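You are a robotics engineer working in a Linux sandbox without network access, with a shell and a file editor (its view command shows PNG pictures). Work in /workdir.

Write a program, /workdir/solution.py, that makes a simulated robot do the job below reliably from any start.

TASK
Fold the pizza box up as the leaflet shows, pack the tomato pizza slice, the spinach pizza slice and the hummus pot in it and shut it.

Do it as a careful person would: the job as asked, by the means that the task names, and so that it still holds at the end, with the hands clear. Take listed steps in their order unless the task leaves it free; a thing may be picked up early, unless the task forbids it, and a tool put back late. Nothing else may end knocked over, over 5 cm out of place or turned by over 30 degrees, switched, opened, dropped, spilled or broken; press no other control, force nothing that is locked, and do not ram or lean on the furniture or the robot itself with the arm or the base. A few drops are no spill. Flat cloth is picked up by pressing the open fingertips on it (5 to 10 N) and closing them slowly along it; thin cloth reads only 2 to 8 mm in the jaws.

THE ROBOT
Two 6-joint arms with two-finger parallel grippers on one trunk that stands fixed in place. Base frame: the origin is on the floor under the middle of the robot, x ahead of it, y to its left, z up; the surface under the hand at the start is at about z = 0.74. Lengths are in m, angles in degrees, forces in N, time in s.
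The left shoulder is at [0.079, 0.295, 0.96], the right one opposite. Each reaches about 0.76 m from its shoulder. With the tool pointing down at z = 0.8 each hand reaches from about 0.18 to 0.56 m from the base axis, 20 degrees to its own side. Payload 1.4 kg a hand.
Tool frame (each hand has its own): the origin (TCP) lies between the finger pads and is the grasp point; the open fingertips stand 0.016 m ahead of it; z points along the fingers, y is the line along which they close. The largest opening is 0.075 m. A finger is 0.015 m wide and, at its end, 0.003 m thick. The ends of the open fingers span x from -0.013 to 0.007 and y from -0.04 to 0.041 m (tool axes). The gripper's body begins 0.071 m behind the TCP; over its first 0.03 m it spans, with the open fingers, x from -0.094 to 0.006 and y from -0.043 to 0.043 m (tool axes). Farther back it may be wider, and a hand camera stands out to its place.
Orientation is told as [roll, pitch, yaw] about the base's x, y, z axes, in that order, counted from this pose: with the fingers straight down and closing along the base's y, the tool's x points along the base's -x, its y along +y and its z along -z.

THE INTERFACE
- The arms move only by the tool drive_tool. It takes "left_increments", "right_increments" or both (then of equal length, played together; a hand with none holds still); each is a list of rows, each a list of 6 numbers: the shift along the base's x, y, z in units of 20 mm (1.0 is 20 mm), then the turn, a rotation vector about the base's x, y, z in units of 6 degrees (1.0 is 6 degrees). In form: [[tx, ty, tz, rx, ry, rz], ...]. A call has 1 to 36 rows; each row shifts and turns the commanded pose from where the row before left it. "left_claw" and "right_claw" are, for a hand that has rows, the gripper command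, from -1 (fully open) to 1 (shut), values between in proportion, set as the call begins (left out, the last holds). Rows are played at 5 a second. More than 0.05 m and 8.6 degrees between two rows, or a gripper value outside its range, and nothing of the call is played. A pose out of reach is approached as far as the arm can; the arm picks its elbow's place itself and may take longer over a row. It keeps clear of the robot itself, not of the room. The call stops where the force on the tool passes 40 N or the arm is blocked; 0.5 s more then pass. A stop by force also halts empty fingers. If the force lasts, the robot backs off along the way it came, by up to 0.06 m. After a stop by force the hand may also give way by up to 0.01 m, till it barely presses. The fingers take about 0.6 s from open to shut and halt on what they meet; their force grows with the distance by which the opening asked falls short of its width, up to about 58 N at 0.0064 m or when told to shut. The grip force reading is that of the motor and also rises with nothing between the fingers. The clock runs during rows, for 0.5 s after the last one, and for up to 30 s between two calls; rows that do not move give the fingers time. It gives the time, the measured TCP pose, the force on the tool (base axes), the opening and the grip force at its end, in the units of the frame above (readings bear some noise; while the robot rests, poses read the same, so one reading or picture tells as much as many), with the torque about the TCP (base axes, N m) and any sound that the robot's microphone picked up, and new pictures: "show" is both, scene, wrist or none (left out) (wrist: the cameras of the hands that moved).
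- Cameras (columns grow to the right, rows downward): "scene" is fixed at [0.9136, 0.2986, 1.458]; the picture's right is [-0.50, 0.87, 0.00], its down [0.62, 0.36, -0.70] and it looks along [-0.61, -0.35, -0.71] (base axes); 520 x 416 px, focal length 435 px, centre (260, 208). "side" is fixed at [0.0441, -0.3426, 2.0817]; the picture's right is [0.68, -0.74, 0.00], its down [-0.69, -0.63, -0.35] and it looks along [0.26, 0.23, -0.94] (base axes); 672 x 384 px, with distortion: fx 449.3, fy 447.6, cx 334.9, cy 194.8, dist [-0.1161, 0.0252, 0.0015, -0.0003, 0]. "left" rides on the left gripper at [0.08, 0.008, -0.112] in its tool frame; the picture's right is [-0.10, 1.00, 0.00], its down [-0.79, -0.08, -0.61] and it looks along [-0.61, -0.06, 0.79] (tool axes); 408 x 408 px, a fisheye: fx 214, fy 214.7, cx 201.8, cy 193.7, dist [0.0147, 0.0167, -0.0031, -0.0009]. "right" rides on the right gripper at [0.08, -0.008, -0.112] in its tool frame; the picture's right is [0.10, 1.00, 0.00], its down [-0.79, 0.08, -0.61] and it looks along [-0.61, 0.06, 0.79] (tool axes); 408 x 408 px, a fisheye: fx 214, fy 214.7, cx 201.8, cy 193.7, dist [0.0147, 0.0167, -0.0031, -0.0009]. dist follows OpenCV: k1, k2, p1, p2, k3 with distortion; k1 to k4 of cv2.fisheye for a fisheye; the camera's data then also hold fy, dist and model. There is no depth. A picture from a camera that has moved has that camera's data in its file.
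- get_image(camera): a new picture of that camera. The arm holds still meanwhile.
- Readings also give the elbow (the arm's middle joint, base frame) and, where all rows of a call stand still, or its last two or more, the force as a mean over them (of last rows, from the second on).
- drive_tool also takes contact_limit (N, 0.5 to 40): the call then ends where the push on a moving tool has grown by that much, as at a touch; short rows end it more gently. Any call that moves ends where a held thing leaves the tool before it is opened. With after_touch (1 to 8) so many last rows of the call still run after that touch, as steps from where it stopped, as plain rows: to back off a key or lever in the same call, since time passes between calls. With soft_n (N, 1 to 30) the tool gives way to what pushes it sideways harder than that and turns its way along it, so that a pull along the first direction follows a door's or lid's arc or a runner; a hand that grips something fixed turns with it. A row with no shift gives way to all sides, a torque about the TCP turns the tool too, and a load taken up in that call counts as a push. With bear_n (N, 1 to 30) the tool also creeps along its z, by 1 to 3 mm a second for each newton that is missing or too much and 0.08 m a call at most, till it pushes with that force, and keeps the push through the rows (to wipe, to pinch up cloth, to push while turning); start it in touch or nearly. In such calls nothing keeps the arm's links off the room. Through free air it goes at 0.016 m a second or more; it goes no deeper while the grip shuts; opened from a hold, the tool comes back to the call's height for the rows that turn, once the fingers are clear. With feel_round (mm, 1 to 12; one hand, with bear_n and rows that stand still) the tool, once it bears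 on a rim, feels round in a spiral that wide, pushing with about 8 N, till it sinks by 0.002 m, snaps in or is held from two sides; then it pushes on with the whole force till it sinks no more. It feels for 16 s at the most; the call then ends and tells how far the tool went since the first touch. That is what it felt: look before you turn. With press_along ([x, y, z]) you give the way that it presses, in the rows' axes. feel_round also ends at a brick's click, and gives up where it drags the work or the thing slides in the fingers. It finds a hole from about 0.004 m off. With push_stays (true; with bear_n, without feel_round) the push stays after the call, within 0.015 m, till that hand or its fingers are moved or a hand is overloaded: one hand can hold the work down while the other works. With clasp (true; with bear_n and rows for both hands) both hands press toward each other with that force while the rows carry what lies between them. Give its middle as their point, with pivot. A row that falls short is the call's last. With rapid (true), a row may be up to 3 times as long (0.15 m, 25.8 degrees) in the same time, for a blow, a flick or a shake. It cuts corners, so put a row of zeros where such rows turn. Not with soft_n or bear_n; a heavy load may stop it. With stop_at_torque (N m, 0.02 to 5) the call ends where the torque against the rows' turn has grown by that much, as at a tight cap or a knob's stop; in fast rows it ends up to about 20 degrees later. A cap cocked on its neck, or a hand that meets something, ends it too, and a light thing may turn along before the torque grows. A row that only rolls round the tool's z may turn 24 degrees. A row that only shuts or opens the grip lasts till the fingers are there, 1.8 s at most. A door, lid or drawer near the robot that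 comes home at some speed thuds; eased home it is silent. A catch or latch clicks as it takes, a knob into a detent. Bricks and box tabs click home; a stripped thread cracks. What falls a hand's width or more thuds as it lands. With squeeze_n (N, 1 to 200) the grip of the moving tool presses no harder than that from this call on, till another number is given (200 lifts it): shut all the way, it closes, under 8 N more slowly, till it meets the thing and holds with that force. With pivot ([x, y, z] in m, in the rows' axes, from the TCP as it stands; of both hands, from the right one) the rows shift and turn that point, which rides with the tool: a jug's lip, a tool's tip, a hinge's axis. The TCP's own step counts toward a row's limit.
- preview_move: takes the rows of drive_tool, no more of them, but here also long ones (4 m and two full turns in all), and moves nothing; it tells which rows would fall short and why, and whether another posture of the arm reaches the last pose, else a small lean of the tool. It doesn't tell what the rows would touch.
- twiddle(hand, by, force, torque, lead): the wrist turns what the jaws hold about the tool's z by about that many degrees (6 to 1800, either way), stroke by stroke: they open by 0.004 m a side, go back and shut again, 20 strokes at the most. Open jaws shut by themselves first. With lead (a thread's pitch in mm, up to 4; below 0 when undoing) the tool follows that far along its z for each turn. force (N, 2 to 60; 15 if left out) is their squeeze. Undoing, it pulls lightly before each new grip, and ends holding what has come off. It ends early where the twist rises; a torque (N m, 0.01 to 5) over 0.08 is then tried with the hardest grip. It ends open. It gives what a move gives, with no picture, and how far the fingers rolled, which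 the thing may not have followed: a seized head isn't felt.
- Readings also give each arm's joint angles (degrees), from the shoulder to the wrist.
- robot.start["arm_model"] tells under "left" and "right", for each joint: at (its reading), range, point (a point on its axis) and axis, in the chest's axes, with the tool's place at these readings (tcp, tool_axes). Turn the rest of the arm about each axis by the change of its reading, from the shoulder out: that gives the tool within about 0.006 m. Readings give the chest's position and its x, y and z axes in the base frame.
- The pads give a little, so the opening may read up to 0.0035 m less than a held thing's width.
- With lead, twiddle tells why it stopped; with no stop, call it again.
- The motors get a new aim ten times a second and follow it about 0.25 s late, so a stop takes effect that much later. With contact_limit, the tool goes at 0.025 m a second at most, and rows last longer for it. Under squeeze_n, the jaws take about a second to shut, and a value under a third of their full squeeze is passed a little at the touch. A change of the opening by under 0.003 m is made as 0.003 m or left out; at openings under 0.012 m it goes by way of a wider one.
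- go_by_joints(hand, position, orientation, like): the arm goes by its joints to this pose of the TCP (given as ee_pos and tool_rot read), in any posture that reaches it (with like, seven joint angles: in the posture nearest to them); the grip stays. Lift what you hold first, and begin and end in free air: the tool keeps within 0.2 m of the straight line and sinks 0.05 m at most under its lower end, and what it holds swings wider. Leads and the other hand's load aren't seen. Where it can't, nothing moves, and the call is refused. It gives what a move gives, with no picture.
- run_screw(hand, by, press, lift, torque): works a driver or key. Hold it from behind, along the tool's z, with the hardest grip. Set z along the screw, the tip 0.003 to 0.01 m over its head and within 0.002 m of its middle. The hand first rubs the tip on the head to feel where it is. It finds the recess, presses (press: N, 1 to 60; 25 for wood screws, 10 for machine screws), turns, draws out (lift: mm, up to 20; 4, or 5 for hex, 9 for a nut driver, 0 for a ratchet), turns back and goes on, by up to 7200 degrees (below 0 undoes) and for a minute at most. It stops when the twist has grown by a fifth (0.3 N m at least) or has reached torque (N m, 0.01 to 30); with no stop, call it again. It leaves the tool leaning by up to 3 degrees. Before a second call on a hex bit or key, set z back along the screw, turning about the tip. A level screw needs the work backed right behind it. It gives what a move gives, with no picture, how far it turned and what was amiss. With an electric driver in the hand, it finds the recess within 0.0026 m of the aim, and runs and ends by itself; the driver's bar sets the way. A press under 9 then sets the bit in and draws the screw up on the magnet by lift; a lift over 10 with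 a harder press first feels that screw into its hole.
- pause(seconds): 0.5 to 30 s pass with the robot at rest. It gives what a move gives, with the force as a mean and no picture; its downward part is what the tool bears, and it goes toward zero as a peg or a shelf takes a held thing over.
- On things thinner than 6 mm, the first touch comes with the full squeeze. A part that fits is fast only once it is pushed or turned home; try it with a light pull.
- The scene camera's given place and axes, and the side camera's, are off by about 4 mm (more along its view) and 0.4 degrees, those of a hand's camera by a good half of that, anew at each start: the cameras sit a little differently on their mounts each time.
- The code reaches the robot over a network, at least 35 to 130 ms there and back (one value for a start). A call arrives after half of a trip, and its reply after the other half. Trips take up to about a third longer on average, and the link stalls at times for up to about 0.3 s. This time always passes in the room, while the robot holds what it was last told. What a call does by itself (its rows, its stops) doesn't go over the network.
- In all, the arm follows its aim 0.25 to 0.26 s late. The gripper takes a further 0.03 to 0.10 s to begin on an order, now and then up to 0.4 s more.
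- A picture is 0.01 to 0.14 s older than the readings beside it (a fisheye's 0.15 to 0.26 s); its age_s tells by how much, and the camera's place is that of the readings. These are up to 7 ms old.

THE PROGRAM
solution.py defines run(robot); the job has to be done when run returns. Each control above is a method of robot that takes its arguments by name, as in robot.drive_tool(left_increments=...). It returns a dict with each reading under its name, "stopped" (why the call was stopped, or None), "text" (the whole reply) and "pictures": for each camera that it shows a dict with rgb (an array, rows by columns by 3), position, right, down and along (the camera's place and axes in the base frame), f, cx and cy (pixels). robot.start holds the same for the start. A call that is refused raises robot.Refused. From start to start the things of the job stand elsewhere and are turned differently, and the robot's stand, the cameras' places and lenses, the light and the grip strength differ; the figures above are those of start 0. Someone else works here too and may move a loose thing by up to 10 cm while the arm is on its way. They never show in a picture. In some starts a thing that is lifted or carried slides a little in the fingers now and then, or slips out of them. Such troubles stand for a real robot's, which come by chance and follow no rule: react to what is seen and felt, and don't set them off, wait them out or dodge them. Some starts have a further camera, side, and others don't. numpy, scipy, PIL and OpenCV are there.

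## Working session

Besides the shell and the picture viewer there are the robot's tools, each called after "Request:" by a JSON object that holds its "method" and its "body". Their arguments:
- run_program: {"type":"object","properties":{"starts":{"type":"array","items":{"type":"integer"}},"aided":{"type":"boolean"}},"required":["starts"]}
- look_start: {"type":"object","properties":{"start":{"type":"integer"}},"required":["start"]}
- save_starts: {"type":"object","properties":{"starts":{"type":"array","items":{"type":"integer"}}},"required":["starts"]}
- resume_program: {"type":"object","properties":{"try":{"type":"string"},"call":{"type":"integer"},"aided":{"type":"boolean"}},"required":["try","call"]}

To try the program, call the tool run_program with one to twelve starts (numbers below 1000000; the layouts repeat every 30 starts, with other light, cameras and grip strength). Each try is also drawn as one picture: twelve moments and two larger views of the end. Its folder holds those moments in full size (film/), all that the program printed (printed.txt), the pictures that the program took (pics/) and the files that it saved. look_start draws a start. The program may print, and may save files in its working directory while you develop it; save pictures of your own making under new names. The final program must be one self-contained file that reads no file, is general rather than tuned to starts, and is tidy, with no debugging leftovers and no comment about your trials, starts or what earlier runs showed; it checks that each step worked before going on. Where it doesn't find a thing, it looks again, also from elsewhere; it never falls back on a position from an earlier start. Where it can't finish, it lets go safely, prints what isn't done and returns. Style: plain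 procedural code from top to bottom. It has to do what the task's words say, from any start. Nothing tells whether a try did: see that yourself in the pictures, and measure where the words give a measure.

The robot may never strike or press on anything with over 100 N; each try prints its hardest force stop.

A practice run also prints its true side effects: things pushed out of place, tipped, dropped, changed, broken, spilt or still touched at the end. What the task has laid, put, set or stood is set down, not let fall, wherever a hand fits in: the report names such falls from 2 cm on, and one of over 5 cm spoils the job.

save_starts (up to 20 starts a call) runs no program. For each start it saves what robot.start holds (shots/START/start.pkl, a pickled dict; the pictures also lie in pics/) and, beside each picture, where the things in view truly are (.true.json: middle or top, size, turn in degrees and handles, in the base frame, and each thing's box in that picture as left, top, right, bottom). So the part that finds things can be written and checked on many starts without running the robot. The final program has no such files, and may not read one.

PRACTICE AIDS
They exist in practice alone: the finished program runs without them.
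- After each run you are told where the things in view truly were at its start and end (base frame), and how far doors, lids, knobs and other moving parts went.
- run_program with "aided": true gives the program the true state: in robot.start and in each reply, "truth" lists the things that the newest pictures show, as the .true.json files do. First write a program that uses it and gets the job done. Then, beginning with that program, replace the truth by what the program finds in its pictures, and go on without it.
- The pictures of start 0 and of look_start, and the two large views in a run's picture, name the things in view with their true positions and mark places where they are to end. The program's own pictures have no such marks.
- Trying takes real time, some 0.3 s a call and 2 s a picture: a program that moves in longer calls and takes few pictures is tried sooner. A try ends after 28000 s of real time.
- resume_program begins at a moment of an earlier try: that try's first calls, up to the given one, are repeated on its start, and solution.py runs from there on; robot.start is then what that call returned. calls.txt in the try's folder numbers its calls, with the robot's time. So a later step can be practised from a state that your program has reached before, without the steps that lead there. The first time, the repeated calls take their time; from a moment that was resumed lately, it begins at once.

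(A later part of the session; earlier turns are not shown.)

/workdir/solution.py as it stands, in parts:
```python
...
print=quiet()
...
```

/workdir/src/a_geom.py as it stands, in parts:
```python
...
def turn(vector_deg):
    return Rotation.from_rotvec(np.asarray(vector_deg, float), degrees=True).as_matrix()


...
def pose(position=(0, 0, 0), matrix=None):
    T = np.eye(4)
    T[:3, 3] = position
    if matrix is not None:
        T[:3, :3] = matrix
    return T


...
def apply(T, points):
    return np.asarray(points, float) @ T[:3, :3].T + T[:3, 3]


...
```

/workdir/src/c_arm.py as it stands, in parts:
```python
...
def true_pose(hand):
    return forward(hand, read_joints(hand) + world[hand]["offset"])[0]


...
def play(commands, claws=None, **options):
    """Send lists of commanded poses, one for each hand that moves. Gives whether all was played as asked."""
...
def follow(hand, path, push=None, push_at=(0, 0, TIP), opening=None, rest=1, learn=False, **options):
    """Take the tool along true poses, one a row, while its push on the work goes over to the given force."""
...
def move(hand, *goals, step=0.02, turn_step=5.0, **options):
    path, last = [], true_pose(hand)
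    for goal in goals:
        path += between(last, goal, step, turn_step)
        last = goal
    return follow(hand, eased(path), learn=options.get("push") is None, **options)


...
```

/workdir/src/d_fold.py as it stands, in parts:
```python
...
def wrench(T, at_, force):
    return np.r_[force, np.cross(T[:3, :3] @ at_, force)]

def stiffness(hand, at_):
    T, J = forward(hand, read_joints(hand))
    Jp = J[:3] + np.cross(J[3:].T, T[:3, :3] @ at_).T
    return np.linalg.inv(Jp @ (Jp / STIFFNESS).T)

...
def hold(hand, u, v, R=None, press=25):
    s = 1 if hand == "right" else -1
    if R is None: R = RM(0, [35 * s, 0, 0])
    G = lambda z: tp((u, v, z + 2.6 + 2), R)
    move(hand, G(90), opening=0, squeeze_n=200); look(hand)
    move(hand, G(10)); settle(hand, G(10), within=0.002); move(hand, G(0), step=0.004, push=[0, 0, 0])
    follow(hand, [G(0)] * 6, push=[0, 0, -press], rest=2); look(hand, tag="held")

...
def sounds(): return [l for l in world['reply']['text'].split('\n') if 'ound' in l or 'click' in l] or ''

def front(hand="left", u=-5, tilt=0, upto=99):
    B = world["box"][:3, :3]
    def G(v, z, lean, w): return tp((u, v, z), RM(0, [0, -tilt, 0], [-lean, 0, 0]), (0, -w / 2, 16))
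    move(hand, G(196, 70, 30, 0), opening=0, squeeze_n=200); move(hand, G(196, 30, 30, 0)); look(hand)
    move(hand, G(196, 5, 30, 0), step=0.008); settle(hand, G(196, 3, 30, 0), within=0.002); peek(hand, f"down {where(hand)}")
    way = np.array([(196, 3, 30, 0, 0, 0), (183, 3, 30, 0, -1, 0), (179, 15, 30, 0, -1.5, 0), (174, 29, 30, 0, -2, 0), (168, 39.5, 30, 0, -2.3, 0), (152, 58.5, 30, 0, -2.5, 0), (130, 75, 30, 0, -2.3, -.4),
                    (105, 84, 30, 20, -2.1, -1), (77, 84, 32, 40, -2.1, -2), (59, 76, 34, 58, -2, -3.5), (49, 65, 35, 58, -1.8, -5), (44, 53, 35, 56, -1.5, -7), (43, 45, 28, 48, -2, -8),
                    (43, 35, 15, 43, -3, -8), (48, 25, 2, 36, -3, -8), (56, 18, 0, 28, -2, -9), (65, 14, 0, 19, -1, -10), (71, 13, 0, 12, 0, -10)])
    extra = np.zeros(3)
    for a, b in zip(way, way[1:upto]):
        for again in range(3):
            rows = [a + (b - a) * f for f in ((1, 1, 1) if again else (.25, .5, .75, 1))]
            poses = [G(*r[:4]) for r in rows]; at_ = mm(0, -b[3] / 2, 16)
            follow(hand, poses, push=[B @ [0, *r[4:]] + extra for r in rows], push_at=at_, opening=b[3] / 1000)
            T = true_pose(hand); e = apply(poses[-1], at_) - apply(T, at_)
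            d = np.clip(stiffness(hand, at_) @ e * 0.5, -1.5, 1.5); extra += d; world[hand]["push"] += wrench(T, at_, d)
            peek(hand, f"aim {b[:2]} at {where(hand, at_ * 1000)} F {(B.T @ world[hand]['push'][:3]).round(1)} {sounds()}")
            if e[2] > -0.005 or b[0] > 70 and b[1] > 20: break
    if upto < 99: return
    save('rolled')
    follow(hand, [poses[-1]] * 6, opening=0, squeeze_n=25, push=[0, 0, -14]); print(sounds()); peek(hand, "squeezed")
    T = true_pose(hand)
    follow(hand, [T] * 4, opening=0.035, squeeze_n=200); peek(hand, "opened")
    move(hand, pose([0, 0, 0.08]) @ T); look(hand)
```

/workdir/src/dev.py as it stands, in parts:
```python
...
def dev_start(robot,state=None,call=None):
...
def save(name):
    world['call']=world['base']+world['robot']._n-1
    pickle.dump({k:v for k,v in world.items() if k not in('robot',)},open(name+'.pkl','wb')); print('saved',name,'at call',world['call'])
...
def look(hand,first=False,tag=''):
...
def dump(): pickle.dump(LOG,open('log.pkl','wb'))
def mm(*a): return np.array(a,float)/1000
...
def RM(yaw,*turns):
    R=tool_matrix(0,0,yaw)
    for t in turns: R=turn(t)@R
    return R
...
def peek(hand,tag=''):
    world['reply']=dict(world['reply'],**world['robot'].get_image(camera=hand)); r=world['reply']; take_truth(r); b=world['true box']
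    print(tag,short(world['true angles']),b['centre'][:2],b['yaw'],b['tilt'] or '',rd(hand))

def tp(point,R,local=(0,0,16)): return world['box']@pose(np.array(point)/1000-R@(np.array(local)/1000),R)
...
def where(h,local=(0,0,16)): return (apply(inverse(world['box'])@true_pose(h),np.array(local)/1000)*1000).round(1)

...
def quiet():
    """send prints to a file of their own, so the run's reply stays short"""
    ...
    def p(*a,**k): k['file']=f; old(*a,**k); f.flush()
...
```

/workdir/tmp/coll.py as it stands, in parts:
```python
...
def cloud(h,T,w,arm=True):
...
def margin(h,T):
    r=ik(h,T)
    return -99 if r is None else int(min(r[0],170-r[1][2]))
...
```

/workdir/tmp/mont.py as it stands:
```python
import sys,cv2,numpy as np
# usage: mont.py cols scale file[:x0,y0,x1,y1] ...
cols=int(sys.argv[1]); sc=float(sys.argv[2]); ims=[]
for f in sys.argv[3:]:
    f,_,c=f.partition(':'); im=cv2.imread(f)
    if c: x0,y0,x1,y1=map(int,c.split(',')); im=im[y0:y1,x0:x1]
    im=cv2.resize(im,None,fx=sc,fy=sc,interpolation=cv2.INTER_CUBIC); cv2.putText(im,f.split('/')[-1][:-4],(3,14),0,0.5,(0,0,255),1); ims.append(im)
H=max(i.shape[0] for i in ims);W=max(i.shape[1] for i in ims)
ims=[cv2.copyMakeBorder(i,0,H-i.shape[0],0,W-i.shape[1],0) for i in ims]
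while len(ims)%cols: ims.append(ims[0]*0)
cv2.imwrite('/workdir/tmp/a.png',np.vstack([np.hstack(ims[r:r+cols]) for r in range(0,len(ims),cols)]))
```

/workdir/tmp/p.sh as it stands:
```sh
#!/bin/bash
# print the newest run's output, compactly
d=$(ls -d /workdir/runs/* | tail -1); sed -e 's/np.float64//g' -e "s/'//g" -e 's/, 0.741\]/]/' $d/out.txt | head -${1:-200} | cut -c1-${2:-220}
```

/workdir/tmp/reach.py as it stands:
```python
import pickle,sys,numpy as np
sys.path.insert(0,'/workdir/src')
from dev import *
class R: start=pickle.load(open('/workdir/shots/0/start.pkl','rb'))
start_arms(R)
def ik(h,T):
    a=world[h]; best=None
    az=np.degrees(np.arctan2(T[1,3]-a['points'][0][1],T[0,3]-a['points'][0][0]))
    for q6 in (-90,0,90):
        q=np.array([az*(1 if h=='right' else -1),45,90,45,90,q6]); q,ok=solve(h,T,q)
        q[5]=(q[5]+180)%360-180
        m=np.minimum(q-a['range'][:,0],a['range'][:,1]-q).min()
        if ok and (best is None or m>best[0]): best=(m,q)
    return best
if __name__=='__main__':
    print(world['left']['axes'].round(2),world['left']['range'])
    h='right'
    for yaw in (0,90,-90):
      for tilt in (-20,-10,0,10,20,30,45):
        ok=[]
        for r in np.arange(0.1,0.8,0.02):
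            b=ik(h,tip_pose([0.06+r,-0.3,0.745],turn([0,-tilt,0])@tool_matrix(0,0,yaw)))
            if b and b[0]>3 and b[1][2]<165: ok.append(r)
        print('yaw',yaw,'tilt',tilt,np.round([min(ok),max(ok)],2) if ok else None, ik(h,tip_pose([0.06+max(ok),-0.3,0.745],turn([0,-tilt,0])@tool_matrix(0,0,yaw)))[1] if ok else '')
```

View /workdir/tmp/a.png

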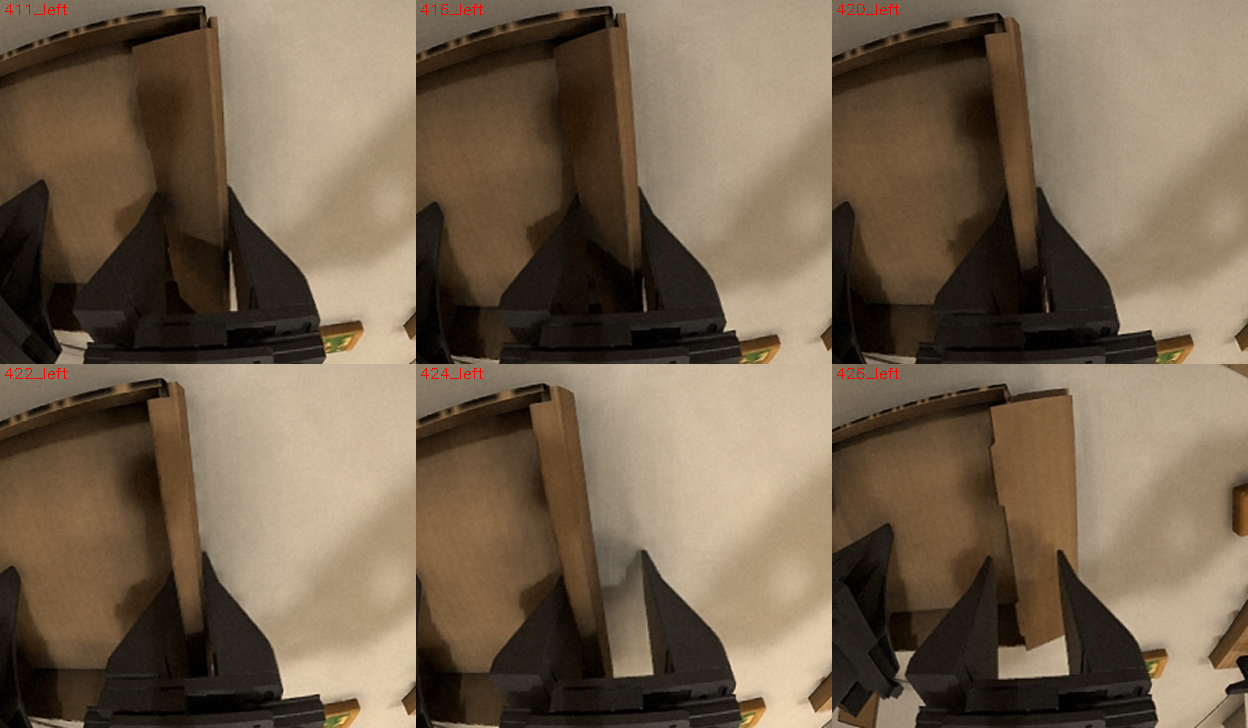

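```bash
cd /workdir/tmp; cat > frontchk.py <<'E'
from coll import *
import itertools
world['box']=pose([.40,-.132,0.74],turn([0,0,8]))
res=[]
for ul in (-50,-20,20,45):
  L=tp((ul,77,15),RM(0)); A=cloud('left',L,10)
  if A is None: continue
  t=cKDTree(A)
  for u,yaw,lean,tu in itertools.product((-75,75),(0,45,90,-45,-80),(20,35),(-20,0,20)):
    H=tp((u,77,55),RM(yaw,[lean,tu,0])); m=margin('right',H)
    if m<8: continue
    res.append((int(t.query(cloud('right',H,0))[0].min()),ul,margin('left',L),u,yaw,lean,tu,m))
for ul in (-50,-20,20,45): [print(r) for r in sorted([r for r in res if r[1]==ul])[::-1][:5]]
E
python3 frontchk.py
```

```text
(11, -50, 32, -75, -80, 35, -20, 16)
(6, -50, 32, -75, -80, 20, -20, 13)
(3, -50, 32, 75, 45, 20, 0, 31)
(2, -50, 32, 75, -80, 20, 0, 25)
(2, -50, 32, -75, -45, 35, 0, 46)
(20, -20, 27, -75, -80, 35, -20, 16)
(7, -20, 27, -75, -80, 35, 0, 24)
(4, -20, 27, -75, -80, 20, 0, 19)
(3, -20, 27, -75, -45, 35, -20, 24)
(2, -20, 27, -75, -45, 35, 0, 46)
(16, 20, 17, -75, -80, 35, 0, 24)
(15, 20, 17, -75, -80, 35, -20, 16)
(14, 20, 17, -75, -80, 35, 20, 33)
(9, 20, 17, -75, -45, 35, -20, 24)
(3, 20, 17, -75, 0, 35, -20, 28)
```

```bash
cd /workdir; python3 - <<'E'
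s=open('/workdir/src/d_fold.py').read()
s=s.replace("(43, 35, 15, 43, -3, -8), (48, 25, 2, 36, -3, -8), (56, 18, 0, 28, -2, -9), (65, 14, 0, 19, -1, -10), (71, 13, 0, 12, 0, -10)])","(43, 37, 16, 45, -3, -8), (45, 31, 4, 42, -3, -7)])")
i=s.index("    save('rolled')")
s=s[:i]+'''    save('rolled')
    close_wall(hand, u)

def close_wall(hand, u):
    def G(v, z): return tp((u, v, z), RM(0))
    def st(tag): peek(hand, f"{tag} {where(hand)} {sounds()}")
    follow(hand, [G(66, 30)] * 3, push=world["box"][:3, :3] @ [0, -1, -3]); st("upright")
    play({hand: [world[hand]["command"]] * 8}, {hand: 0}, squeeze_n=14); st("closed")
    T = true_pose(hand); z = where(hand)[2]
    follow(hand, [G(77, z)] * 4); st("centred"); save('closed')
    for f in (8, 14, 20, 24, 27):
        follow(hand, [G(77, where(hand)[2])] * 4, push=[0, 0, -f]); st(f"press {f}")
        if where(hand)[2] < 8: break
    T = true_pose(hand)
    follow(hand, [T] * 4); follow(hand, [T] * 4, opening=0.035, squeeze_n=200); st("opened")
    move(hand, pose([0, 0, 0.08]) @ T); look(hand)
'''
open('/workdir/src/d_fold.py','w').write(s)
E
cat > tmp/q.sh <<'E'
#!/bin/bash
/workdir/tmp/p.sh 500 260 | grep -v '^look  ' | sed -E 's/\[0\.[0-9]+, -?0\.[0-9]+\] -?[0-9]+\.0//' | tail -n ${1:-30} | cut -c1-${2:-200}
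E
chmod +x tmp/q.sh
```

```text
(no output)
```

Request:
{"method": "resume_program", "body": {"try": "031_start28", "call": 326, "aided": true}}

```text
start 28: the program ran to its end; ended at 531 s after 52 calls; force stops 0; side effects: pz box is still touched; pz box front is still touched; pz box inner is still touched; picture: runs/034_start28/film.png
truly, at the start (base frame, m): pizza box middle [0.387, -0.124, 0.741], turned -176.0 degrees; tomato pizza slice middle [0.326, 0.181, 0.748], turned -153.0 degrees; pizza box inside top [0.387, -0.126, 0.743], turned -176.0 degrees; spinach pizza slice middle [0.573, 0.091, 0.748], turned 11.0 degrees; hummus pot middle [0.711, 0.115, 0.75], turned -168.0 degrees; pizza box right side middle [0.271, -0.133, 0.741], turned to 0.0 degrees (shut 90.0, open 0.0); burner body middle [0.463, 0.58, 0.788], turned -90.0 degrees; pizza box right front ear middle [0.263, -0.026, 0.741], turned to -0.0 degrees (shut 90.0, open 0.0); small flame crown middle [0.298, 0.412, 0.75], turned -90.0 degrees; pizza box front wall middle [0.379, -0.018, 0.741], turned to -0.0 degrees (shut 90.0, open 0.0); pizza box wall top middle [0.377, 0.01, 0.741], turned to -0.0 degrees (shut 90.0, open 0.0); pizza box right back ear middle [0.28, -0.238, 0.741], turned to 0.0 degrees (shut 90.0, open 0.0); pizza box back wall middle [0.395, -0.23, 0.741], turned to -0.0 degrees (shut 90.0, open 0.0); pizza box inner wall middle [0.375, 0.037, 0.741], turned to 0.0 degrees (shut 90.0, open 0.0); enamel ring middle [0.408, 0.377, 0.747], turned -90.0 degrees; small enamel disc middle [0.298, 0.34, 0.747], turned -90.0 degrees
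truly, at the end (base frame, m): pizza box middle [0.395, -0.108, 0.766], turned -169.0 degrees; tomato pizza slice middle [0.326, 0.181, 0.748], turned -153.0 degrees; pizza box inside top [0.395, -0.11, 0.767], turned -169.0 degrees; spinach pizza slice middle [0.573, 0.091, 0.748], turned 11.0 degrees; hummus pot middle [0.711, 0.115, 0.75], turned -168.0 degrees; pizza box front wall middle [0.379, -0.033, 0.805], turned to 87.4 degrees (shut 90.0, open 0.0); pizza box inner wall middle [0.383, -0.053, 0.816], turned to 118.4 degrees (shut 90.0, open 0.0); pizza box wall top middle [0.38, -0.038, 0.832], turned to 16.7 degrees (shut 90.0, open 0.0); pizza box back wall middle [0.416, -0.211, 0.748], turned to 5.1 degrees (shut 90.0, open 0.0); pizza box right front ear middle [0.318, -0.05, 0.805], turned to 89.3 degrees (shut 90.0, open 0.0); pizza box right back ear middle [0.348, -0.205, 0.775], turned to 81.4 degrees (shut 90.0, open 0.0); pizza box left front ear middle [0.443, -0.024, 0.806], turned to 89.3 degrees (shut 90.0, open 0.0); pizza box left back ear middle [0.476, -0.179, 0.777], turned to 81.2 degrees (shut 90.0, open 0.0); pizza box right side middle [0.305, -0.131, 0.789], turned to 86.8 degrees (shut 90.0, open 0.0); pizza box left side middle [0.487, -0.094, 0.791], turned to 86.8 degrees (shut 90.0, open 0.0); pizza box lid middle [0.436, -0.31, 0.744], turned to 4.1 degrees (shut 90.0, open 0.0)
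truly, parts that move: pizza box right side turns from 90 (shut) to 0 (open) degrees: 0 at the start, 0 to 86.8 on the way, 86.8 at the end; pizza box right front ear turns from 90 (shut) to 0 (open) degrees: -0 at the start, -0 to 97.2 on the way, 89.3 at the end; pizza box front wall turns from 90 (shut) to 0 (open) degrees: -0 at the start, -0 to 91.4 on the way, 87.4 at the end; pizza box wall top turns from 90 (shut) to 0 (open) degrees: -0 at the start, -1.6 to 28.5 on the way, 16.7 at the end; pizza box right back ear turns from 90 (shut) to 0 (open) degrees: 0 at the start, 0 to 81.6 on the way, 81.4 at the end; pizza box back wall turns from 90 (shut) to 0 (open) degrees: -0 at the start, -0.3 to 5.1 on the way, 5.1 at the end; pizza box inner wall turns from 90 (shut) to 0 (open) degrees: 0 at the start, 0 to 125.6 on the way, 118.4 at the end; pizza box left back ear turns from 90 (shut) to 0 (open) degrees: 81.5 at the start, 81.2 to 81.5 on the way, 81.2 at the end
```

```bash
cd /workdir; tmp/q.sh 18; tmp/p.sh 500 | tail -2
```

```text
aim [59. 76.] at [-5.1 53.7 81.8] F [ 0.1 -1.3 -3.8]  {nfe: 92, front: 91, inner: 39, ffe: 93}   w 58.0 g 0.6 F [0.5, 1.5, 7.2]
aim [59. 76.] at [-2.6 56.1 80.2] F [-0.  -1.2 -4.1]  {top: 11}   w 58.0 g 0.8 F [-1.5, 0.3, 7.0]
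aim [49. 65.] at [-4.7 46.1 65.7] F [-0.  -0.3 -5.3]  {ns: 81, nfe: 97, top: 14, inner: 63, fs: 77, ffe: 95}   w 58.3 g 1.1 F [-4.8, 4.4, 7.6]
aim [44. 53.] at [-5.  44.9 55.7] F [ 0.  -0.7 -7.9]  {top: 11, inner: 81, fs: 78}   w 55.4 g 1.1 F [-6.5, 6.8, 12.0]
aim [43. 45.] at [-5.  45.7 48.6] F [ 0.1 -2.2 -9.9]  {nfe: 95, inner: 93, fs: 80, ffe: 93}   w 48.7 g 1.3 F [-5.2, 7.9, 12.8]
stopped: stopped in row 6 (left hand): the held thing left the tool; the commanded pose is now the measured one []
aim [43. 37.] at [-4.1 40.1 37.4] F [-0.   0.3  0.2]  {ns: 82, nfe: 91, top: 14, inner: 106, fs: 82, ffe: 91}   w 44.9 g 2.1 F [1.2, -0.1, 1.2]
aim [45. 31.] at [-4.4 41.6 30.5] F [-0.  -2.5 -8.4]  {top: 16, inner: 112}   w 40.9 g 2.2 F [-8.4, 9.8, 9.0]
saved rolled at call 361
upright [-3.9 62.4 26.5]  {ns: 84, nfe: 90, top: 13, inner: 114, fs: 84, ffe: 90}   w 40.9 g 3.0 F [-6.3, 8.2, 3.7]
closed [-3.8 62.8 26.4]  {front: 90, top: 9, inner: 119}   w 40.0 g 11.1 F [-2.1, 2.7, 3.4]
centred [-1.6 65.5 26.4]  {inner: 120}   w 39.1 g 14.4 F [8.2, -9.5, 0.3]
saved closed at call 367
press 8 [-2.  68.7 21.6]  {ns: 85, top: 12, inner: 122, fs: 85}   w 36.8 g 9.5 F [4.5, -5.5, 3.7]
press 14 [-2.3 72.3 12.4]  {ns: 86, top: 22, inner: 125, fs: 86}   w 31.0 g 7.5 F [-7.6, 5.8, 10.7]
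press 20 [-2.8 76.9  2.6]  {top: 28}   w 26.1 g 16.4 F [0.8, -1.6, 16.0]
opened [-1.1 72.8  5.3]  {front: 88, top: 20, inner: 119}   w 35.4 g 1.9 F [-1.4, 2.5, 1.9]
saved front at call 378
look  left 3 / 21 corr [0. 0. 0.] tips [[-1.3, 46.1, 44.4], [-1.4, 83.3, 47.2]] {front: 87, top: 17, back: 5, lid: 4} [0.395, -0.108, 0.766] -169.0 11 F [-2.5, 0.7, -12.7] g 23.4
saved front at call 378
```

```bash
cd /workdir; cat >> src/d_fold.py <<'E'

def rehold(hand, press=22):
    if abs(world[hand]["push"][2]) < 5:
        T = true_pose(hand); follow(hand, [T] * 4, push=[0, 0, -press])

def ways(hand, way, u=-5, tilt=0, tol=5):
    B = world["box"][:3, :3]; way = np.array(way, float)
    def G(v, z, lean, w): return tp((u, v, z), RM(0, [0, -tilt, 0], [-lean, 0, 0]), (0, -w / 2, 16))
    extra = np.zeros(3)
    for a, b in zip(way, way[1:]):
        for again in range(3):
            rows = [a + (b - a) * f for f in ((1, 1, 1) if again else (.25, .5, .75, 1))]
            poses = [G(*r[:4]) for r in rows]; at_ = mm(0, -b[3] / 2, 16)
            ok = follow(hand, poses, push=[B @ [0, *r[4:]] + extra for r in rows], push_at=at_, opening=b[3] / 1000)
            T = true_pose(hand); e = apply(poses[-1], at_) - apply(T, at_)
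            d = np.clip(stiffness(hand, at_) @ e * 0.5, -1.5, 1.5); extra += d
            peek(hand, f"aim {b[:2]} at {where(hand, at_ * 1000)} F {(B.T @ world[hand]['push'][:3]).round(1)} {sounds()}")
            if ok: world[hand]["push"] += wrench(T, at_, d)
            else: rehold("right")
            if e[2] > -tol / 1000: break
def FG(v, z, lean, w, u=-5): return tp((u, v, z), RM(0, [-lean, 0, 0]), (0, -w / 2, 16))
E
cat > solution.py <<'E'
import sys; sys.path.insert(0,'/workdir/src')
from d_fold import *
print=quiet()
def run(robot):
    dev_start(robot,'/workdir/runs/033_start28/front.pkl')
    rehold('right')
    move('left',FG(86,110,35,58),opening=0.058); move('left',FG(86,75,35,58)); look('left')
    ways('left',[(86,75,35,58,0,0),(86,61,35,58,0,-1),(72,63,35,58,-2,-2),(58,60,35,58,-3,-3),(48,54,35,58,-3,-6),(46,46,28,56,-3,-8),(48,38,15,50,-3,-9),(53,31,5,44,-2,-10),(59,25,0,36,-1,-11),(65,21,0,28,0,-11),(70,19,0,18,1,-11),(73,18,0,10,1,-11)])
    save('rolled')
    T = true_pose('left')
    follow('left', [T] * 4); follow('left', [T] * 4, opening=0.035, squeeze_n=200); peek('left',"opened")
    move('left', pose([0, 0, 0.07]) @ T); peek('left','up')
    dump()
E
```

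```text
(no output)
```

Request:
{"method": "resume_program", "body": {"try": "033_start28", "call": 373, "aided": true}}

```text
start 28: the program ran to its end; ended at 597 s after 63 calls; force stops 0; side effects: pz box is still touched; picture: runs/035_start28/film.png
truly, at the start (base frame, m): pizza box middle [0.387, -0.124, 0.741], turned -176.0 degrees; tomato pizza slice middle [0.326, 0.181, 0.748], turned -153.0 degrees; pizza box inside top [0.387, -0.126, 0.743], turned -176.0 degrees; spinach pizza slice middle [0.573, 0.091, 0.748], turned 11.0 degrees; hummus pot middle [0.711, 0.115, 0.75], turned -168.0 degrees; pizza box right side middle [0.271, -0.133, 0.741], turned to 0.0 degrees (shut 90.0, open 0.0); burner body middle [0.463, 0.58, 0.788], turned -90.0 degrees; pizza box right front ear middle [0.263, -0.026, 0.741], turned to -0.0 degrees (shut 90.0, open 0.0); small flame crown middle [0.298, 0.412, 0.75], turned -90.0 degrees; pizza box front wall middle [0.379, -0.018, 0.741], turned to -0.0 degrees (shut 90.0, open 0.0); pizza box wall top middle [0.377, 0.01, 0.741], turned to -0.0 degrees (shut 90.0, open 0.0); pizza box right back ear middle [0.28, -0.238, 0.741], turned to 0.0 degrees (shut 90.0, open 0.0); pizza box back wall middle [0.395, -0.23, 0.741], turned to -0.0 degrees (shut 90.0, open 0.0); pizza box inner wall middle [0.375, 0.037, 0.741], turned to 0.0 degrees (shut 90.0, open 0.0); enamel ring middle [0.408, 0.377, 0.747], turned -90.0 degrees; small enamel disc middle [0.298, 0.34, 0.747], turned -90.0 degrees
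truly, at the end (base frame, m): pizza box middle [0.401, -0.137, 0.741], turned -169.0 degrees; tomato pizza slice middle [0.326, 0.181, 0.748], turned -153.0 degrees; pizza box inside top [0.401, -0.139, 0.743], turned -169.0 degrees; spinach pizza slice middle [0.573, 0.091, 0.748], turned 11.0 degrees; hummus pot middle [0.711, 0.115, 0.75], turned -168.0 degrees; pizza box inner wall middle [0.382, -0.042, 0.803], turned to 73.5 degrees (shut 90.0, open 0.0); pizza box back wall middle [0.422, -0.241, 0.742], turned to 0.5 degrees (shut 90.0, open 0.0); pizza box right back ear middle [0.351, -0.231, 0.769], turned to 80.8 degrees (shut 90.0, open 0.0); pizza box wall top middle [0.378, -0.026, 0.783], turned to 11.3 degrees (shut 90.0, open 0.0); pizza box left back ear middle [0.485, -0.204, 0.771], turned to 80.6 degrees (shut 90.0, open 0.0); pizza box front wall middle [0.382, -0.042, 0.761], turned to 51.9 degrees (shut 90.0, open 0.0); pizza box right side middle [0.309, -0.155, 0.766], turned to 83.7 degrees (shut 90.0, open 0.0); pizza box right front ear middle [0.321, -0.069, 0.769], turned to 82.5 degrees (shut 90.0, open 0.0); pizza box left front ear middle [0.451, -0.041, 0.771], turned to 79.2 degrees (shut 90.0, open 0.0); pizza box left side middle [0.495, -0.118, 0.766], turned to 79.3 degrees (shut 90.0, open 0.0); pizza box lid middle [0.442, -0.34, 0.742], turned to -0.6 degrees (shut 90.0, open 0.0)
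truly, parts that move: pizza box right side turns from 90 (shut) to 0 (open) degrees: 0 at the start, 0 to 87.8 on the way, 83.7 at the end; pizza box right front ear turns from 90 (shut) to 0 (open) degrees: -0 at the start, -0 to 109 on the way, 82.5 at the end; pizza box front wall turns from 90 (shut) to 0 (open) degrees: -0 at the start, -0 to 91.7 on the way, 51.9 at the end; pizza box wall top turns from 90 (shut) to 0 (open) degrees: -0 at the start, -5.9 to 57.7 on the way, 11.3 at the end; pizza box right back ear turns from 90 (shut) to 0 (open) degrees: 0 at the start, 0 to 81.6 on the way, 80.8 at the end; pizza box back wall turns from 90 (shut) to 0 (open) degrees: -0 at the start, -0 to 0.8 on the way, 0.5 at the end; pizza box inner wall turns from 90 (shut) to 0 (open) degrees: 0 at the start, 0 to 125.6 on the way, 73.5 at the end; pizza box left back ear turns from 90 (shut) to 0 (open) degrees: 81.5 at the start, 80.6 to 81.5 on the way, 80.6 at the end
```

```bash
cd /workdir; tmp/q.sh 30
```

```text
aim [46. 46.] at [-4.9 41.2 45.7] F [ 0.3 -2.  -6.9]  {ns: 86, nfe: 109, front: 89, fs: 92, ffe: 129}   w 55.4 g 0.7 F [-4.0, 4.7, 6.5]
stopped: stopped in row 5 (left hand): the held thing left the tool; the commanded pose is now the measured one []
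aim [48. 38.] at [-4.  44.  48.6] F [0. 0. 0.]  {ns: 84, nfe: 89, front: 87, top: 28, inner: 82, ffe: 125}   w 49.6 g 0.5 F [1.4, 0.0, 0.8]
aim [48. 38.] at [-3.8 42.6 44.3] F [ 0.4 -1.5 -8.6]  {top: 29, ffe: 124}   w 49.9 g 0.2 F [-5.2, 7.8, 11.1]
aim [48. 38.] at [-3.8 42.5 44.1] F [ 0.4 -1.4 -9.1]  {}   w 49.9 g 1.0 F [-3.2, 3.0, 10.9]
aim [53. 31.] at [-3.8 44.2 42.6] F [  0.4  -0.2 -10.6]  {front: 88, top: 17, inner: 93, ffe: 122}   w 46.1 g 10.8 F [-5.6, 7.8, 14.2]
aim [53. 31.] at [-3.9 44.8 42. ] F [  0.4  -0.1 -11.8]  {ffe: 121}   w 46.1 g 11.1 F [0.4, 0.4, 16.4]
aim [53. 31.] at [-4.2 45.8 41.6] F [  0.5   0.  -13. ]  {front: 87, top: 19, ffe: 119}   w 45.8 g 9.3 F [-1.8, 4.2, 17.7]
aim [59. 25.] at [-3.9 48.3 40.3] F [  0.5   1.1 -15.2]  {nfe: 91, front: 91, top: -3, inner: 113}   w 42.6 g 33.8 F [-4.5, 6.5, 19.0]
aim [59. 25.] at [-3.6 48.1 39.8] F [  0.5   1.2 -16.7]  {nfe: 95, ffe: 118}   w 42.3 g 32.8 F [0.4, 0.6, 22.6]
aim [59. 25.] at [-4.9 50.4 37.9] F [  0.6   1.4 -18.2]  {}   w 42.0 g 30.7 F [1.3, 0.9, 24.9]
aim [65. 21.] at [-1.  55.1 39.6] F [  0.6   2.6 -19.7]  {top: -4, inner: 116, ffe: 116}   w 40.3 g 46.4 F [-0.5, -0.4, 21.2]
aim [65. 21.] at [-5.8 57.1 33.6] F [  0.5   2.5 -21.2]  {inner: 117}   w 39.7 g 55.5 F [-0.1, 1.1, 27.7]
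stopped: stopped in row 5 (left hand): the arm was blocked (hand on something outside); the commanded pose is now the measured one []
aim [65. 21.] at [-2.6 52.9 43.6] F [0. 0. 0.]  {top: -6, inner: 118, ffe: 114}   w 38.3 g 55.2 F [-1.0, 2.8, 3.4]
stopped: stopped in row 7 (left hand): the arm was blocked (hand on something outside); the commanded pose is now the measured one []
aim [70. 19.] at [-3.  58.5 43.3] F [0. 0. 0.]  {ffe: 112}   w 36.8 g 48.8 F [-2.1, 3.0, 3.9]
stopped: stopped in row 6 (left hand): the arm was blocked (hand on something outside); the commanded pose is now the measured one []
aim [70. 19.] at [-3.4 59.3 43.6] F [0. 0. 0.]  {top: -5, inner: 119, ffe: 110}   w 34.5 g 56.2 F [-0.5, 2.1, 3.8]
stopped: stopped in row 6 (left hand): the arm was blocked (hand on something outside); the commanded pose is now the measured one []
aim [70. 19.] at [-3.2 60.1 43.4] F [0. 0. 0.]  {nfe: 94, inner: 121, ffe: 109}   w 32.8 g 56.0 F [-4.7, 5.9, 3.2]
stopped: stopped in row 7 (left hand): the arm was blocked (hand on something outside); the commanded pose is now the measured one []
aim [73. 18.] at [-3.6 64.8 42.9] F [0. 0. 0.]  {top: -4, ffe: 107}   w 31.3 g 56.4 F [-3.2, 4.3, 3.5]
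stopped: stopped in row 7 (left hand): the arm was blocked (hand on something outside); the commanded pose is now the measured one []
aim [73. 18.] at [-3.  66.1 42.6] F [0. 0. 0.]  {inner: 123, ffe: 105}   w 29.3 g 55.8 F [-3.3, 3.5, 2.6]
stopped: stopped in row 7 (left hand): the arm was blocked (hand on something outside); the commanded pose is now the measured one []
aim [73. 18.] at [-3.3 66.7 42.4] F [0. 0. 0.]  {ns: 85, nfe: 92, top: -2, inner: 125, ffe: 103}   w 27.3 g 52.3 F [-2.9, 3.4, 2.2]
saved rolled at call 431
opened {nfe: 89, front: 85, top: 17, inner: 106, fs: 85, ffe: 89}   w 34.8 g 0.3 F [0.4, 0.3, 3.0]
up {ns: 84, nfe: 82, front: 52, top: 11, inner: 74, fs: 79, ffe: 79}   w 34.8 g 0.1 F [-8.4, 8.0, -2.0]
```

```bash
cd /workdir; tmp/q.sh 40 | head -9;  f=($(ls runs/035_start28/pics/*.png)); python3 tmp/mont.py 3 1.2 ${f[0]}:30,0,380,330 ${f[2]}:30,0,380,330 ${f[3]}:30,0,380,330 ${f[4]}:30,0,380,330 ${f[6]}:30,0,380,330 ${f[12]}:30,0,380,330
```

```text
aim [86. 61.] at [-7.2 87.8 60.6] F [ 0. -0. -1.]  {front: 50, inner: 78}   w 58.0 g 0.5 F [-0.8, 0.5, 5.9]
aim [72. 63.] at [-8.5 73.5 60.4] F [ 0.1 -2.4 -2.3]  {ns: 82, nfe: 84, front: 62, ffe: 94}   w 58.0 g 0.1 F [-6.7, 6.1, 3.7]
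aim [58. 60.] at [-5.7 56.7 58.8] F [ 0.4 -3.4 -3.1]  {nfe: 86, front: 71, top: 31, inner: 76, fs: 81, ffe: 104}   w 58.0 g 0.1 F [-6.2, 5.8, 3.2]
aim [48. 54.] at [-5.  46.4 51.6] F [ 0.4 -2.9 -5.6]  {ns: 84, nfe: 100, front: 82, fs: 86, ffe: 119}   w 58.3 g 0.6 F [-3.6, 4.5, 5.8]
aim [46. 46.] at [-4.9 41.2 45.7] F [ 0.3 -2.  -6.9]  {ns: 86, nfe: 109, front: 89, fs: 92, ffe: 129}   w 55.4 g 0.7 F [-4.0, 4.7, 6.5]
stopped: stopped in row 5 (left hand): the held thing left the tool; the commanded pose is now the measured one []
aim [48. 38.] at [-4.  44.  48.6] F [0. 0. 0.]  {ns: 84, nfe: 89, front: 87, top: 28, inner: 82, ffe: 125}   w 49.6 g 0.5 F [1.4, 0.0, 0.8]
aim [48. 38.] at [-3.8 42.6 44.3] F [ 0.4 -1.5 -8.6]  {top: 29, ffe: 124}   w 49.9 g 0.2 F [-5.2, 7.8, 11.1]
aim [48. 38.] at [-3.8 42.5 44.1] F [ 0.4 -1.4 -9.1]  {}   w 49.9 g 1.0 F [-3.2, 3.0, 10.9]
```

View /workdir/tmp/a.png

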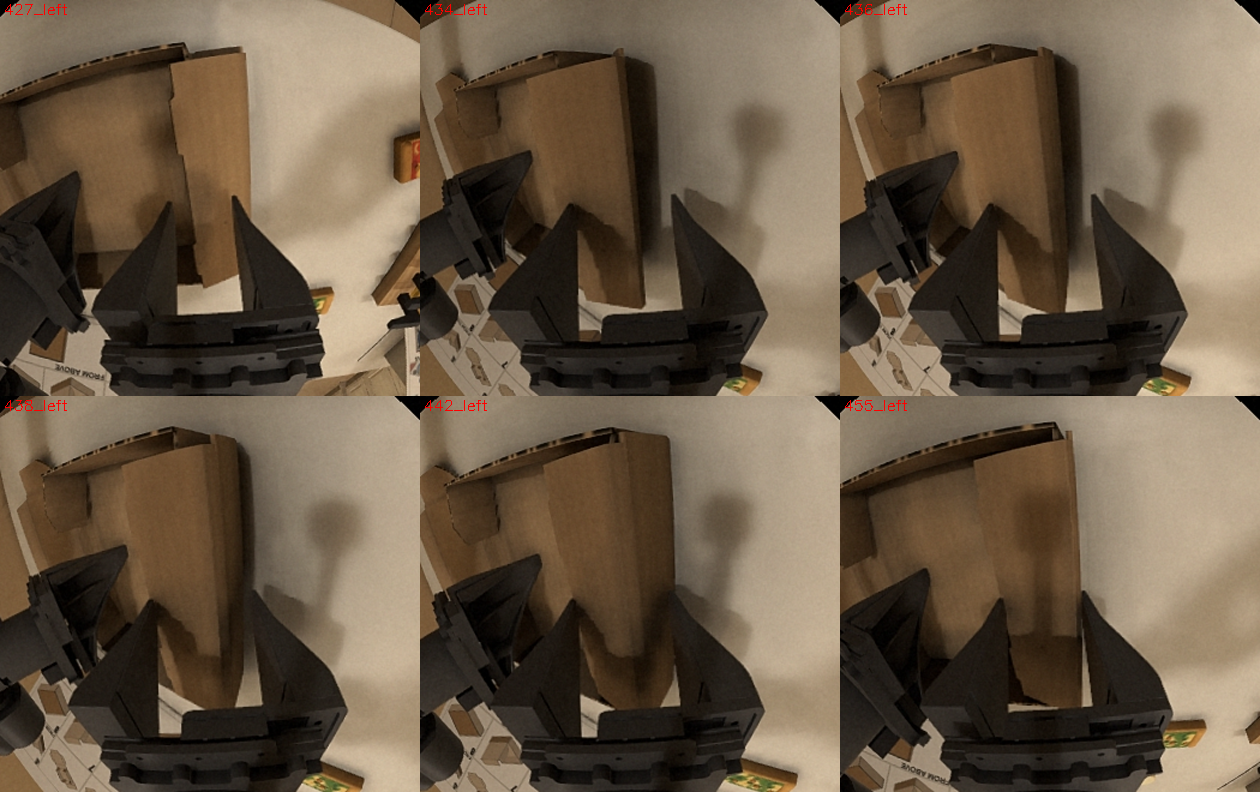

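```bash
cd /workdir; cat > solution.py <<'E'
import sys; sys.path.insert(0,'/workdir/src')
from d_fold import *
print=quiet()
def run(robot):
    dev_start(robot,'/workdir/runs/032_start28/top.pkl')
    move('right',tp((-10,-35,110),RM(0,[17,0,0])))
    hold('right',-10,-35,RM(0,[17,0,0]),press=22)
    front(upto=6)
    ways('left',[(152,58.5,30,0,-2,0),(135,66,30,0,-2.5,-1),(124,62,30,0,-3,-2),(116,54,30,0,-3.5,-3),(108,45,30,0,-3.5,-4),(102,35,30,0,-3,-5),(98,25,30,0,-2,-6),(96,15,30,0,-1,-7)],tol=4)
    ways('left',[(96,15,30,0,-1,-7),(100,35,30,0,-2,-2),(125,60,30,0,-1,0),(160,65,30,0,0,0)],tol=40)
    save('hem')
    ways('left',[(160,65,30,0,0,0),(150,50,30,0,0,0),(125,52,30,0,-1,0),(110,62,30,0,-2,-1),(85,68,30,0,-2,-2),(62,62,30,0,-2,-3),(48,48,30,0,-2,-4),(46,36,30,0,-2,-5),(50,26,30,0,-2,-7)],tol=6)
    dump()
E
```

```text
(no output)
```

Request:
{"method": "resume_program", "body": {"try": "032_start28", "call": 82, "aided": true}}

```text
start 28: the program ran to its end; ended at 195 s after 67 calls; force stops 0; side effects: pz box is still touched; pz box roll is still touched; picture: runs/036_start28/film.png
truly, at the start (base frame, m): pizza box middle [0.387, -0.124, 0.741], turned -176.0 degrees; tomato pizza slice middle [0.326, 0.181, 0.748], turned -153.0 degrees; pizza box inside top [0.387, -0.126, 0.743], turned -176.0 degrees; spinach pizza slice middle [0.573, 0.091, 0.748], turned 11.0 degrees; hummus pot middle [0.711, 0.115, 0.75], turned -168.0 degrees; pizza box right side middle [0.271, -0.133, 0.741], turned to 0.0 degrees (shut 90.0, open 0.0); burner body middle [0.463, 0.58, 0.788], turned -90.0 degrees; pizza box right front ear middle [0.263, -0.026, 0.741], turned to -0.0 degrees (shut 90.0, open 0.0); small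 flame crown middle [0.298, 0.412, 0.75], turned -90.0 degrees; pizza box front wall middle [0.379, -0.018, 0.741], turned to -0.0 degrees (shut 90.0, open 0.0); pizza box wall top middle [0.377, 0.01, 0.741], turned to -0.0 degrees (shut 90.0, open 0.0); pizza box right back ear middle [0.28, -0.238, 0.741], turned to 0.0 degrees (shut 90.0, open 0.0); pizza box back wall middle [0.395, -0.23, 0.741], turned to -0.0 degrees (shut 90.0, open 0.0); pizza box inner wall middle [0.375, 0.037, 0.741], turned to 0.0 degrees (shut 90.0, open 0.0); enamel ring middle [0.408, 0.377, 0.747], turned -90.0 degrees; small enamel disc middle [0.298, 0.34, 0.747], turned -90.0 degrees
truly, at the end (base frame, m): pizza box middle [0.384, -0.126, 0.741], turned -175.0 degrees; tomato pizza slice middle [0.326, 0.181, 0.748], turned -153.0 degrees; pizza box inside top [0.384, -0.127, 0.743], turned -175.0 degrees; spinach pizza slice middle [0.573, 0.091, 0.748], turned 11.0 degrees; hummus pot middle [0.711, 0.115, 0.75], turned -168.0 degrees; pizza box wall top middle [0.381, -0.085, 0.775], turned to 4.5 degrees (shut 90.0, open 0.0); pizza box inner wall middle [0.383, -0.111, 0.783], turned to 19.6 degrees (shut 90.0, open 0.0); pizza box front wall middle [0.379, -0.063, 0.757], turned to 140.3 degrees (shut 90.0, open 0.0); pizza box back wall middle [0.393, -0.231, 0.741], turned to 0.1 degrees (shut 90.0, open 0.0); pizza box right side middle [0.269, -0.135, 0.745], turned to 7.9 degrees (shut 90.0, open 0.0); pizza box right back ear middle [0.278, -0.241, 0.745], turned to 0.0 degrees (shut 90.0, open 0.0); pizza box right front ear middle [0.259, -0.028, 0.745], turned to 0.0 degrees (shut 90.0, open 0.0); pizza box left side middle [0.5, -0.116, 0.745], turned to 7.9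 degrees (shut 90.0, open 0.0); pizza box left front ear middle [0.49, -0.009, 0.745], turned to -0.0 degrees (shut 90.0, open 0.0); pizza box left back ear middle [0.508, -0.221, 0.745], turned to 0.1 degrees (shut 90.0, open 0.0); pizza box lid middle [0.402, -0.332, 0.742], turned to -0.1 degrees (shut 90.0, open 0.0)
truly, parts that move: pizza box right side turns from 90 (shut) to 0 (open) degrees: 0 at the start, 0 to 15.9 on the way, 7.9 at the end; pizza box right front ear turns from 90 (shut) to 0 (open) degrees: -0 at the start, -0 to -0 on the way, 0 at the end; pizza box front wall turns from 90 (shut) to 0 (open) degrees: -0 at the start, -0.2 to 140.3 on the way, 140.3 at the end; pizza box wall top turns from 90 (shut) to 0 (open) degrees: -0 at the start, -0.7 to 10.5 on the way, 4.5 at the end; pizza box right back ear turns from 90 (shut) to 0 (open) degrees: 0 at the start, 0 to 0.1 on the way, 0 at the end; pizza box back wall turns from 90 (shut) to 0 (open) degrees: -0 at the start, -0 to 0.1 on the way, 0.1 at the end; pizza box inner wall turns from 90 (shut) to 0 (open) degrees: 0 at the start, -0.1 to 44 on the way, 19.6 at the end; pizza box right lid wing turns from 90 (shut) to 0 (open) degrees: 0 at the start, 0 to 0 on the way, 0 at the end
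```

```bash
cd /workdir; tmp/q.sh 34 130
```

```text
look held right 135 / 167 corr [1.1 1.7 0.8] tips [[-11.4, -34.3, 3.6], [-11.4, -34.3, 3.6]] {}  0 F [0.8, 1.8, 20.5] g 43.2
down [ -3.4 196.2   4.5] {}   w 0.0 g 42.2 F [0.2, -0.2, 3.4]
aim [183.   3.] at [ -3.  180.8   3.9] F [-0.1 -0.7  0.1]  {}   w 0.0 g 41.8 F [-6.0, 3.9, 3.7]
aim [179.  15.] at [ -2.8 179.1  12.9] F [-0.3 -0.9  0.8]  {front: 2, top: 2, inner: 20}   w 0.0 g 42.2 F [2.3, 1.0, -4.5]
aim [174.  29.] at [ -2.7 172.4  28.3] F [-0.5 -1.   1.3]  {front: 7, top: 5, inner: 26}   w 0.0 g 42.2 F [4.3, 0.3, -4.3]
aim [168.   39.5] at [ -2.8 167.   38. ] F [-0.6 -0.9  1.9]  {front: 11, top: 7, inner: 29}   w 0.0 g 42.5 F [2.0, 3.3, -5.3]
aim [152.   58.5] at [ -2.9 152.8  57. ] F [-0.8 -1.   2.2]  {front: 22, top: 9, inner: 33}   w 0.0 g 42.6 F [1.2, 2.0, -5.0]
aim [135.  66.] at [ -4.8 141.5  61.7] F [ 0.  -2.5 -1. ]  {front: 28, top: 10, inner: 36}   w 0.0 g 42.1 F [-5.9, 8.4, 1.3]
aim [124.  62.] at [ -6.4 128.4  58.4] F [-0.1 -3.6 -1.8]  {front: 40, top: 9, inner: 33}   w 0.0 g 42.3 F [-6.8, 7.6, 2.4]
aim [116.  54.] at [ -7.8 120.7  48.3] F [-0.1 -4.4 -2.6]  {front: 49, top: 5, inner: 23}   w 0.0 g 42.4 F [-6.3, 9.6, 3.4]
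aim [108.  45.] at [ -6.8 112.7  40.8] F [-0.1 -4.5 -3. ]  {front: 55, top: 3, inner: 21}   w 0.0 g 42.2 F [-5.5, 9.6, 3.1]
aim [102.  35.] at [ -7.1 104.6  31. ] F [-0.  -4.3 -3.7]  {front: 59, inner: 20}   w 0.0 g 42.3 F [-3.9, 7.0, 4.6]
aim [98. 25.] at [ -7.3 102.5  18.7] F [ 0.  -3.2 -4.1]  {inner: 21}   w 0.0 g 42.5 F [-4.2, 6.6, 5.7]
aim [96. 15.] at [ -7.3 102.   18. ] F [ 0.  -2.2 -4.3]  {}   w 0.0 g 42.3 F [-6.9, 8.8, 10.9]
aim [100.  35.] at [ -7.5 104.2  22.7] F [ 0. -2. -2.]  {inner: 22}   w 0.0 g 42.6 F [5.3, -2.3, -4.6]
aim [125.  60.] at [ -3.8 125.6  59.5] F [-0.1 -0.1  1.5]  {front: 50, inner: 21}   w 0.0 g 42.3 F [6.8, -3.7, -3.8]
aim [160.  65.] at [ -5.9 159.9  66.7] F [-0.2  0.9  1.6]  {front: 33, top: 2, inner: 20}   w 0.0 g 41.9 F [5.5, -3.0, -3.3]
saved hem at call 125
aim [150.  50.] at [ -5.3 152.4  50.3] F [0. 0. 0.]  {}   w 0.0 g 42.1 F [-5.5, 4.4, 2.2]
aim [125.  52.] at [ -7.3 126.6  52.7] F [ 0.  -1.5 -0.4]  {front: 45, top: 4, inner: 25}   w 0.0 g 42.1 F [-5.9, 6.2, 1.9]
aim [110.  62.] at [ -5.5 112.3  59. ] F [ 0.2 -2.9 -1.8]  {front: 60, inner: 22}   w 0.0 g 42.6 F [-6.9, 7.6, 1.8]
aim [85. 68.] at [-4.1 86.  63.7] F [ 0.2 -2.9 -2.5]  {front: 86, inner: 21}   w 0.0 g 42.3 F [-7.2, 7.7, 1.8]
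aim [62. 62.] at [-4.5 64.3 59.4] F [ 0.  -2.6 -2.7]  {front: 108}   w 0.0 g 42.2 F [-5.7, 6.9, 2.5]
aim [48. 48.] at [-4.6 43.8 48.3] F [-0.1 -2.7 -3.5]  {front: 131, inner: 20}   w 0.0 g 42.2 F [-5.0, 6.3, 4.1]
aim [46. 36.] at [-4.6 40.2 43.6] F [-0.1 -2.  -4. ]  {ns: 15, front: 137, fs: 15}   w 0.0 g 42.3 F [-2.3, 2.8, 8.2]
aim [46. 36.] at [-2.7 42.  42.8] F [ 0.  -1.9 -4.7]  {}   w 0.0 g 42.4 F [-3.9, 3.3, 9.1]
aim [46. 36.] at [-4.  40.5 42.4] F [-0.  -2.  -5.5]  {ns: 13, fs: 13}   w 0.0 g 42.2 F [-7.7, 5.7, 7.5]
aim [50. 26.] at [-2.5 40.8 39.7] F [ 0.  -1.8 -8. ]  {ns: 10, front: 139, fs: 10}   w 0.0 g 42.3 F [-1.3, 1.1, 14.4]
aim [50. 26.] at [-4.7 39.4 38.9] F [ 0.1 -1.8 -9.3]  {ns: 8, top: 4, fs: 8}   w 0.0 g 42.5 F [-0.1, 1.0, 14.0]
aim [50. 26.] at [-2.4 40.7 38.3] F [  0.3  -1.4 -10.4]  {front: 140}   w 0.0 g 42.8 F [-1.7, 1.1, 13.9]
```

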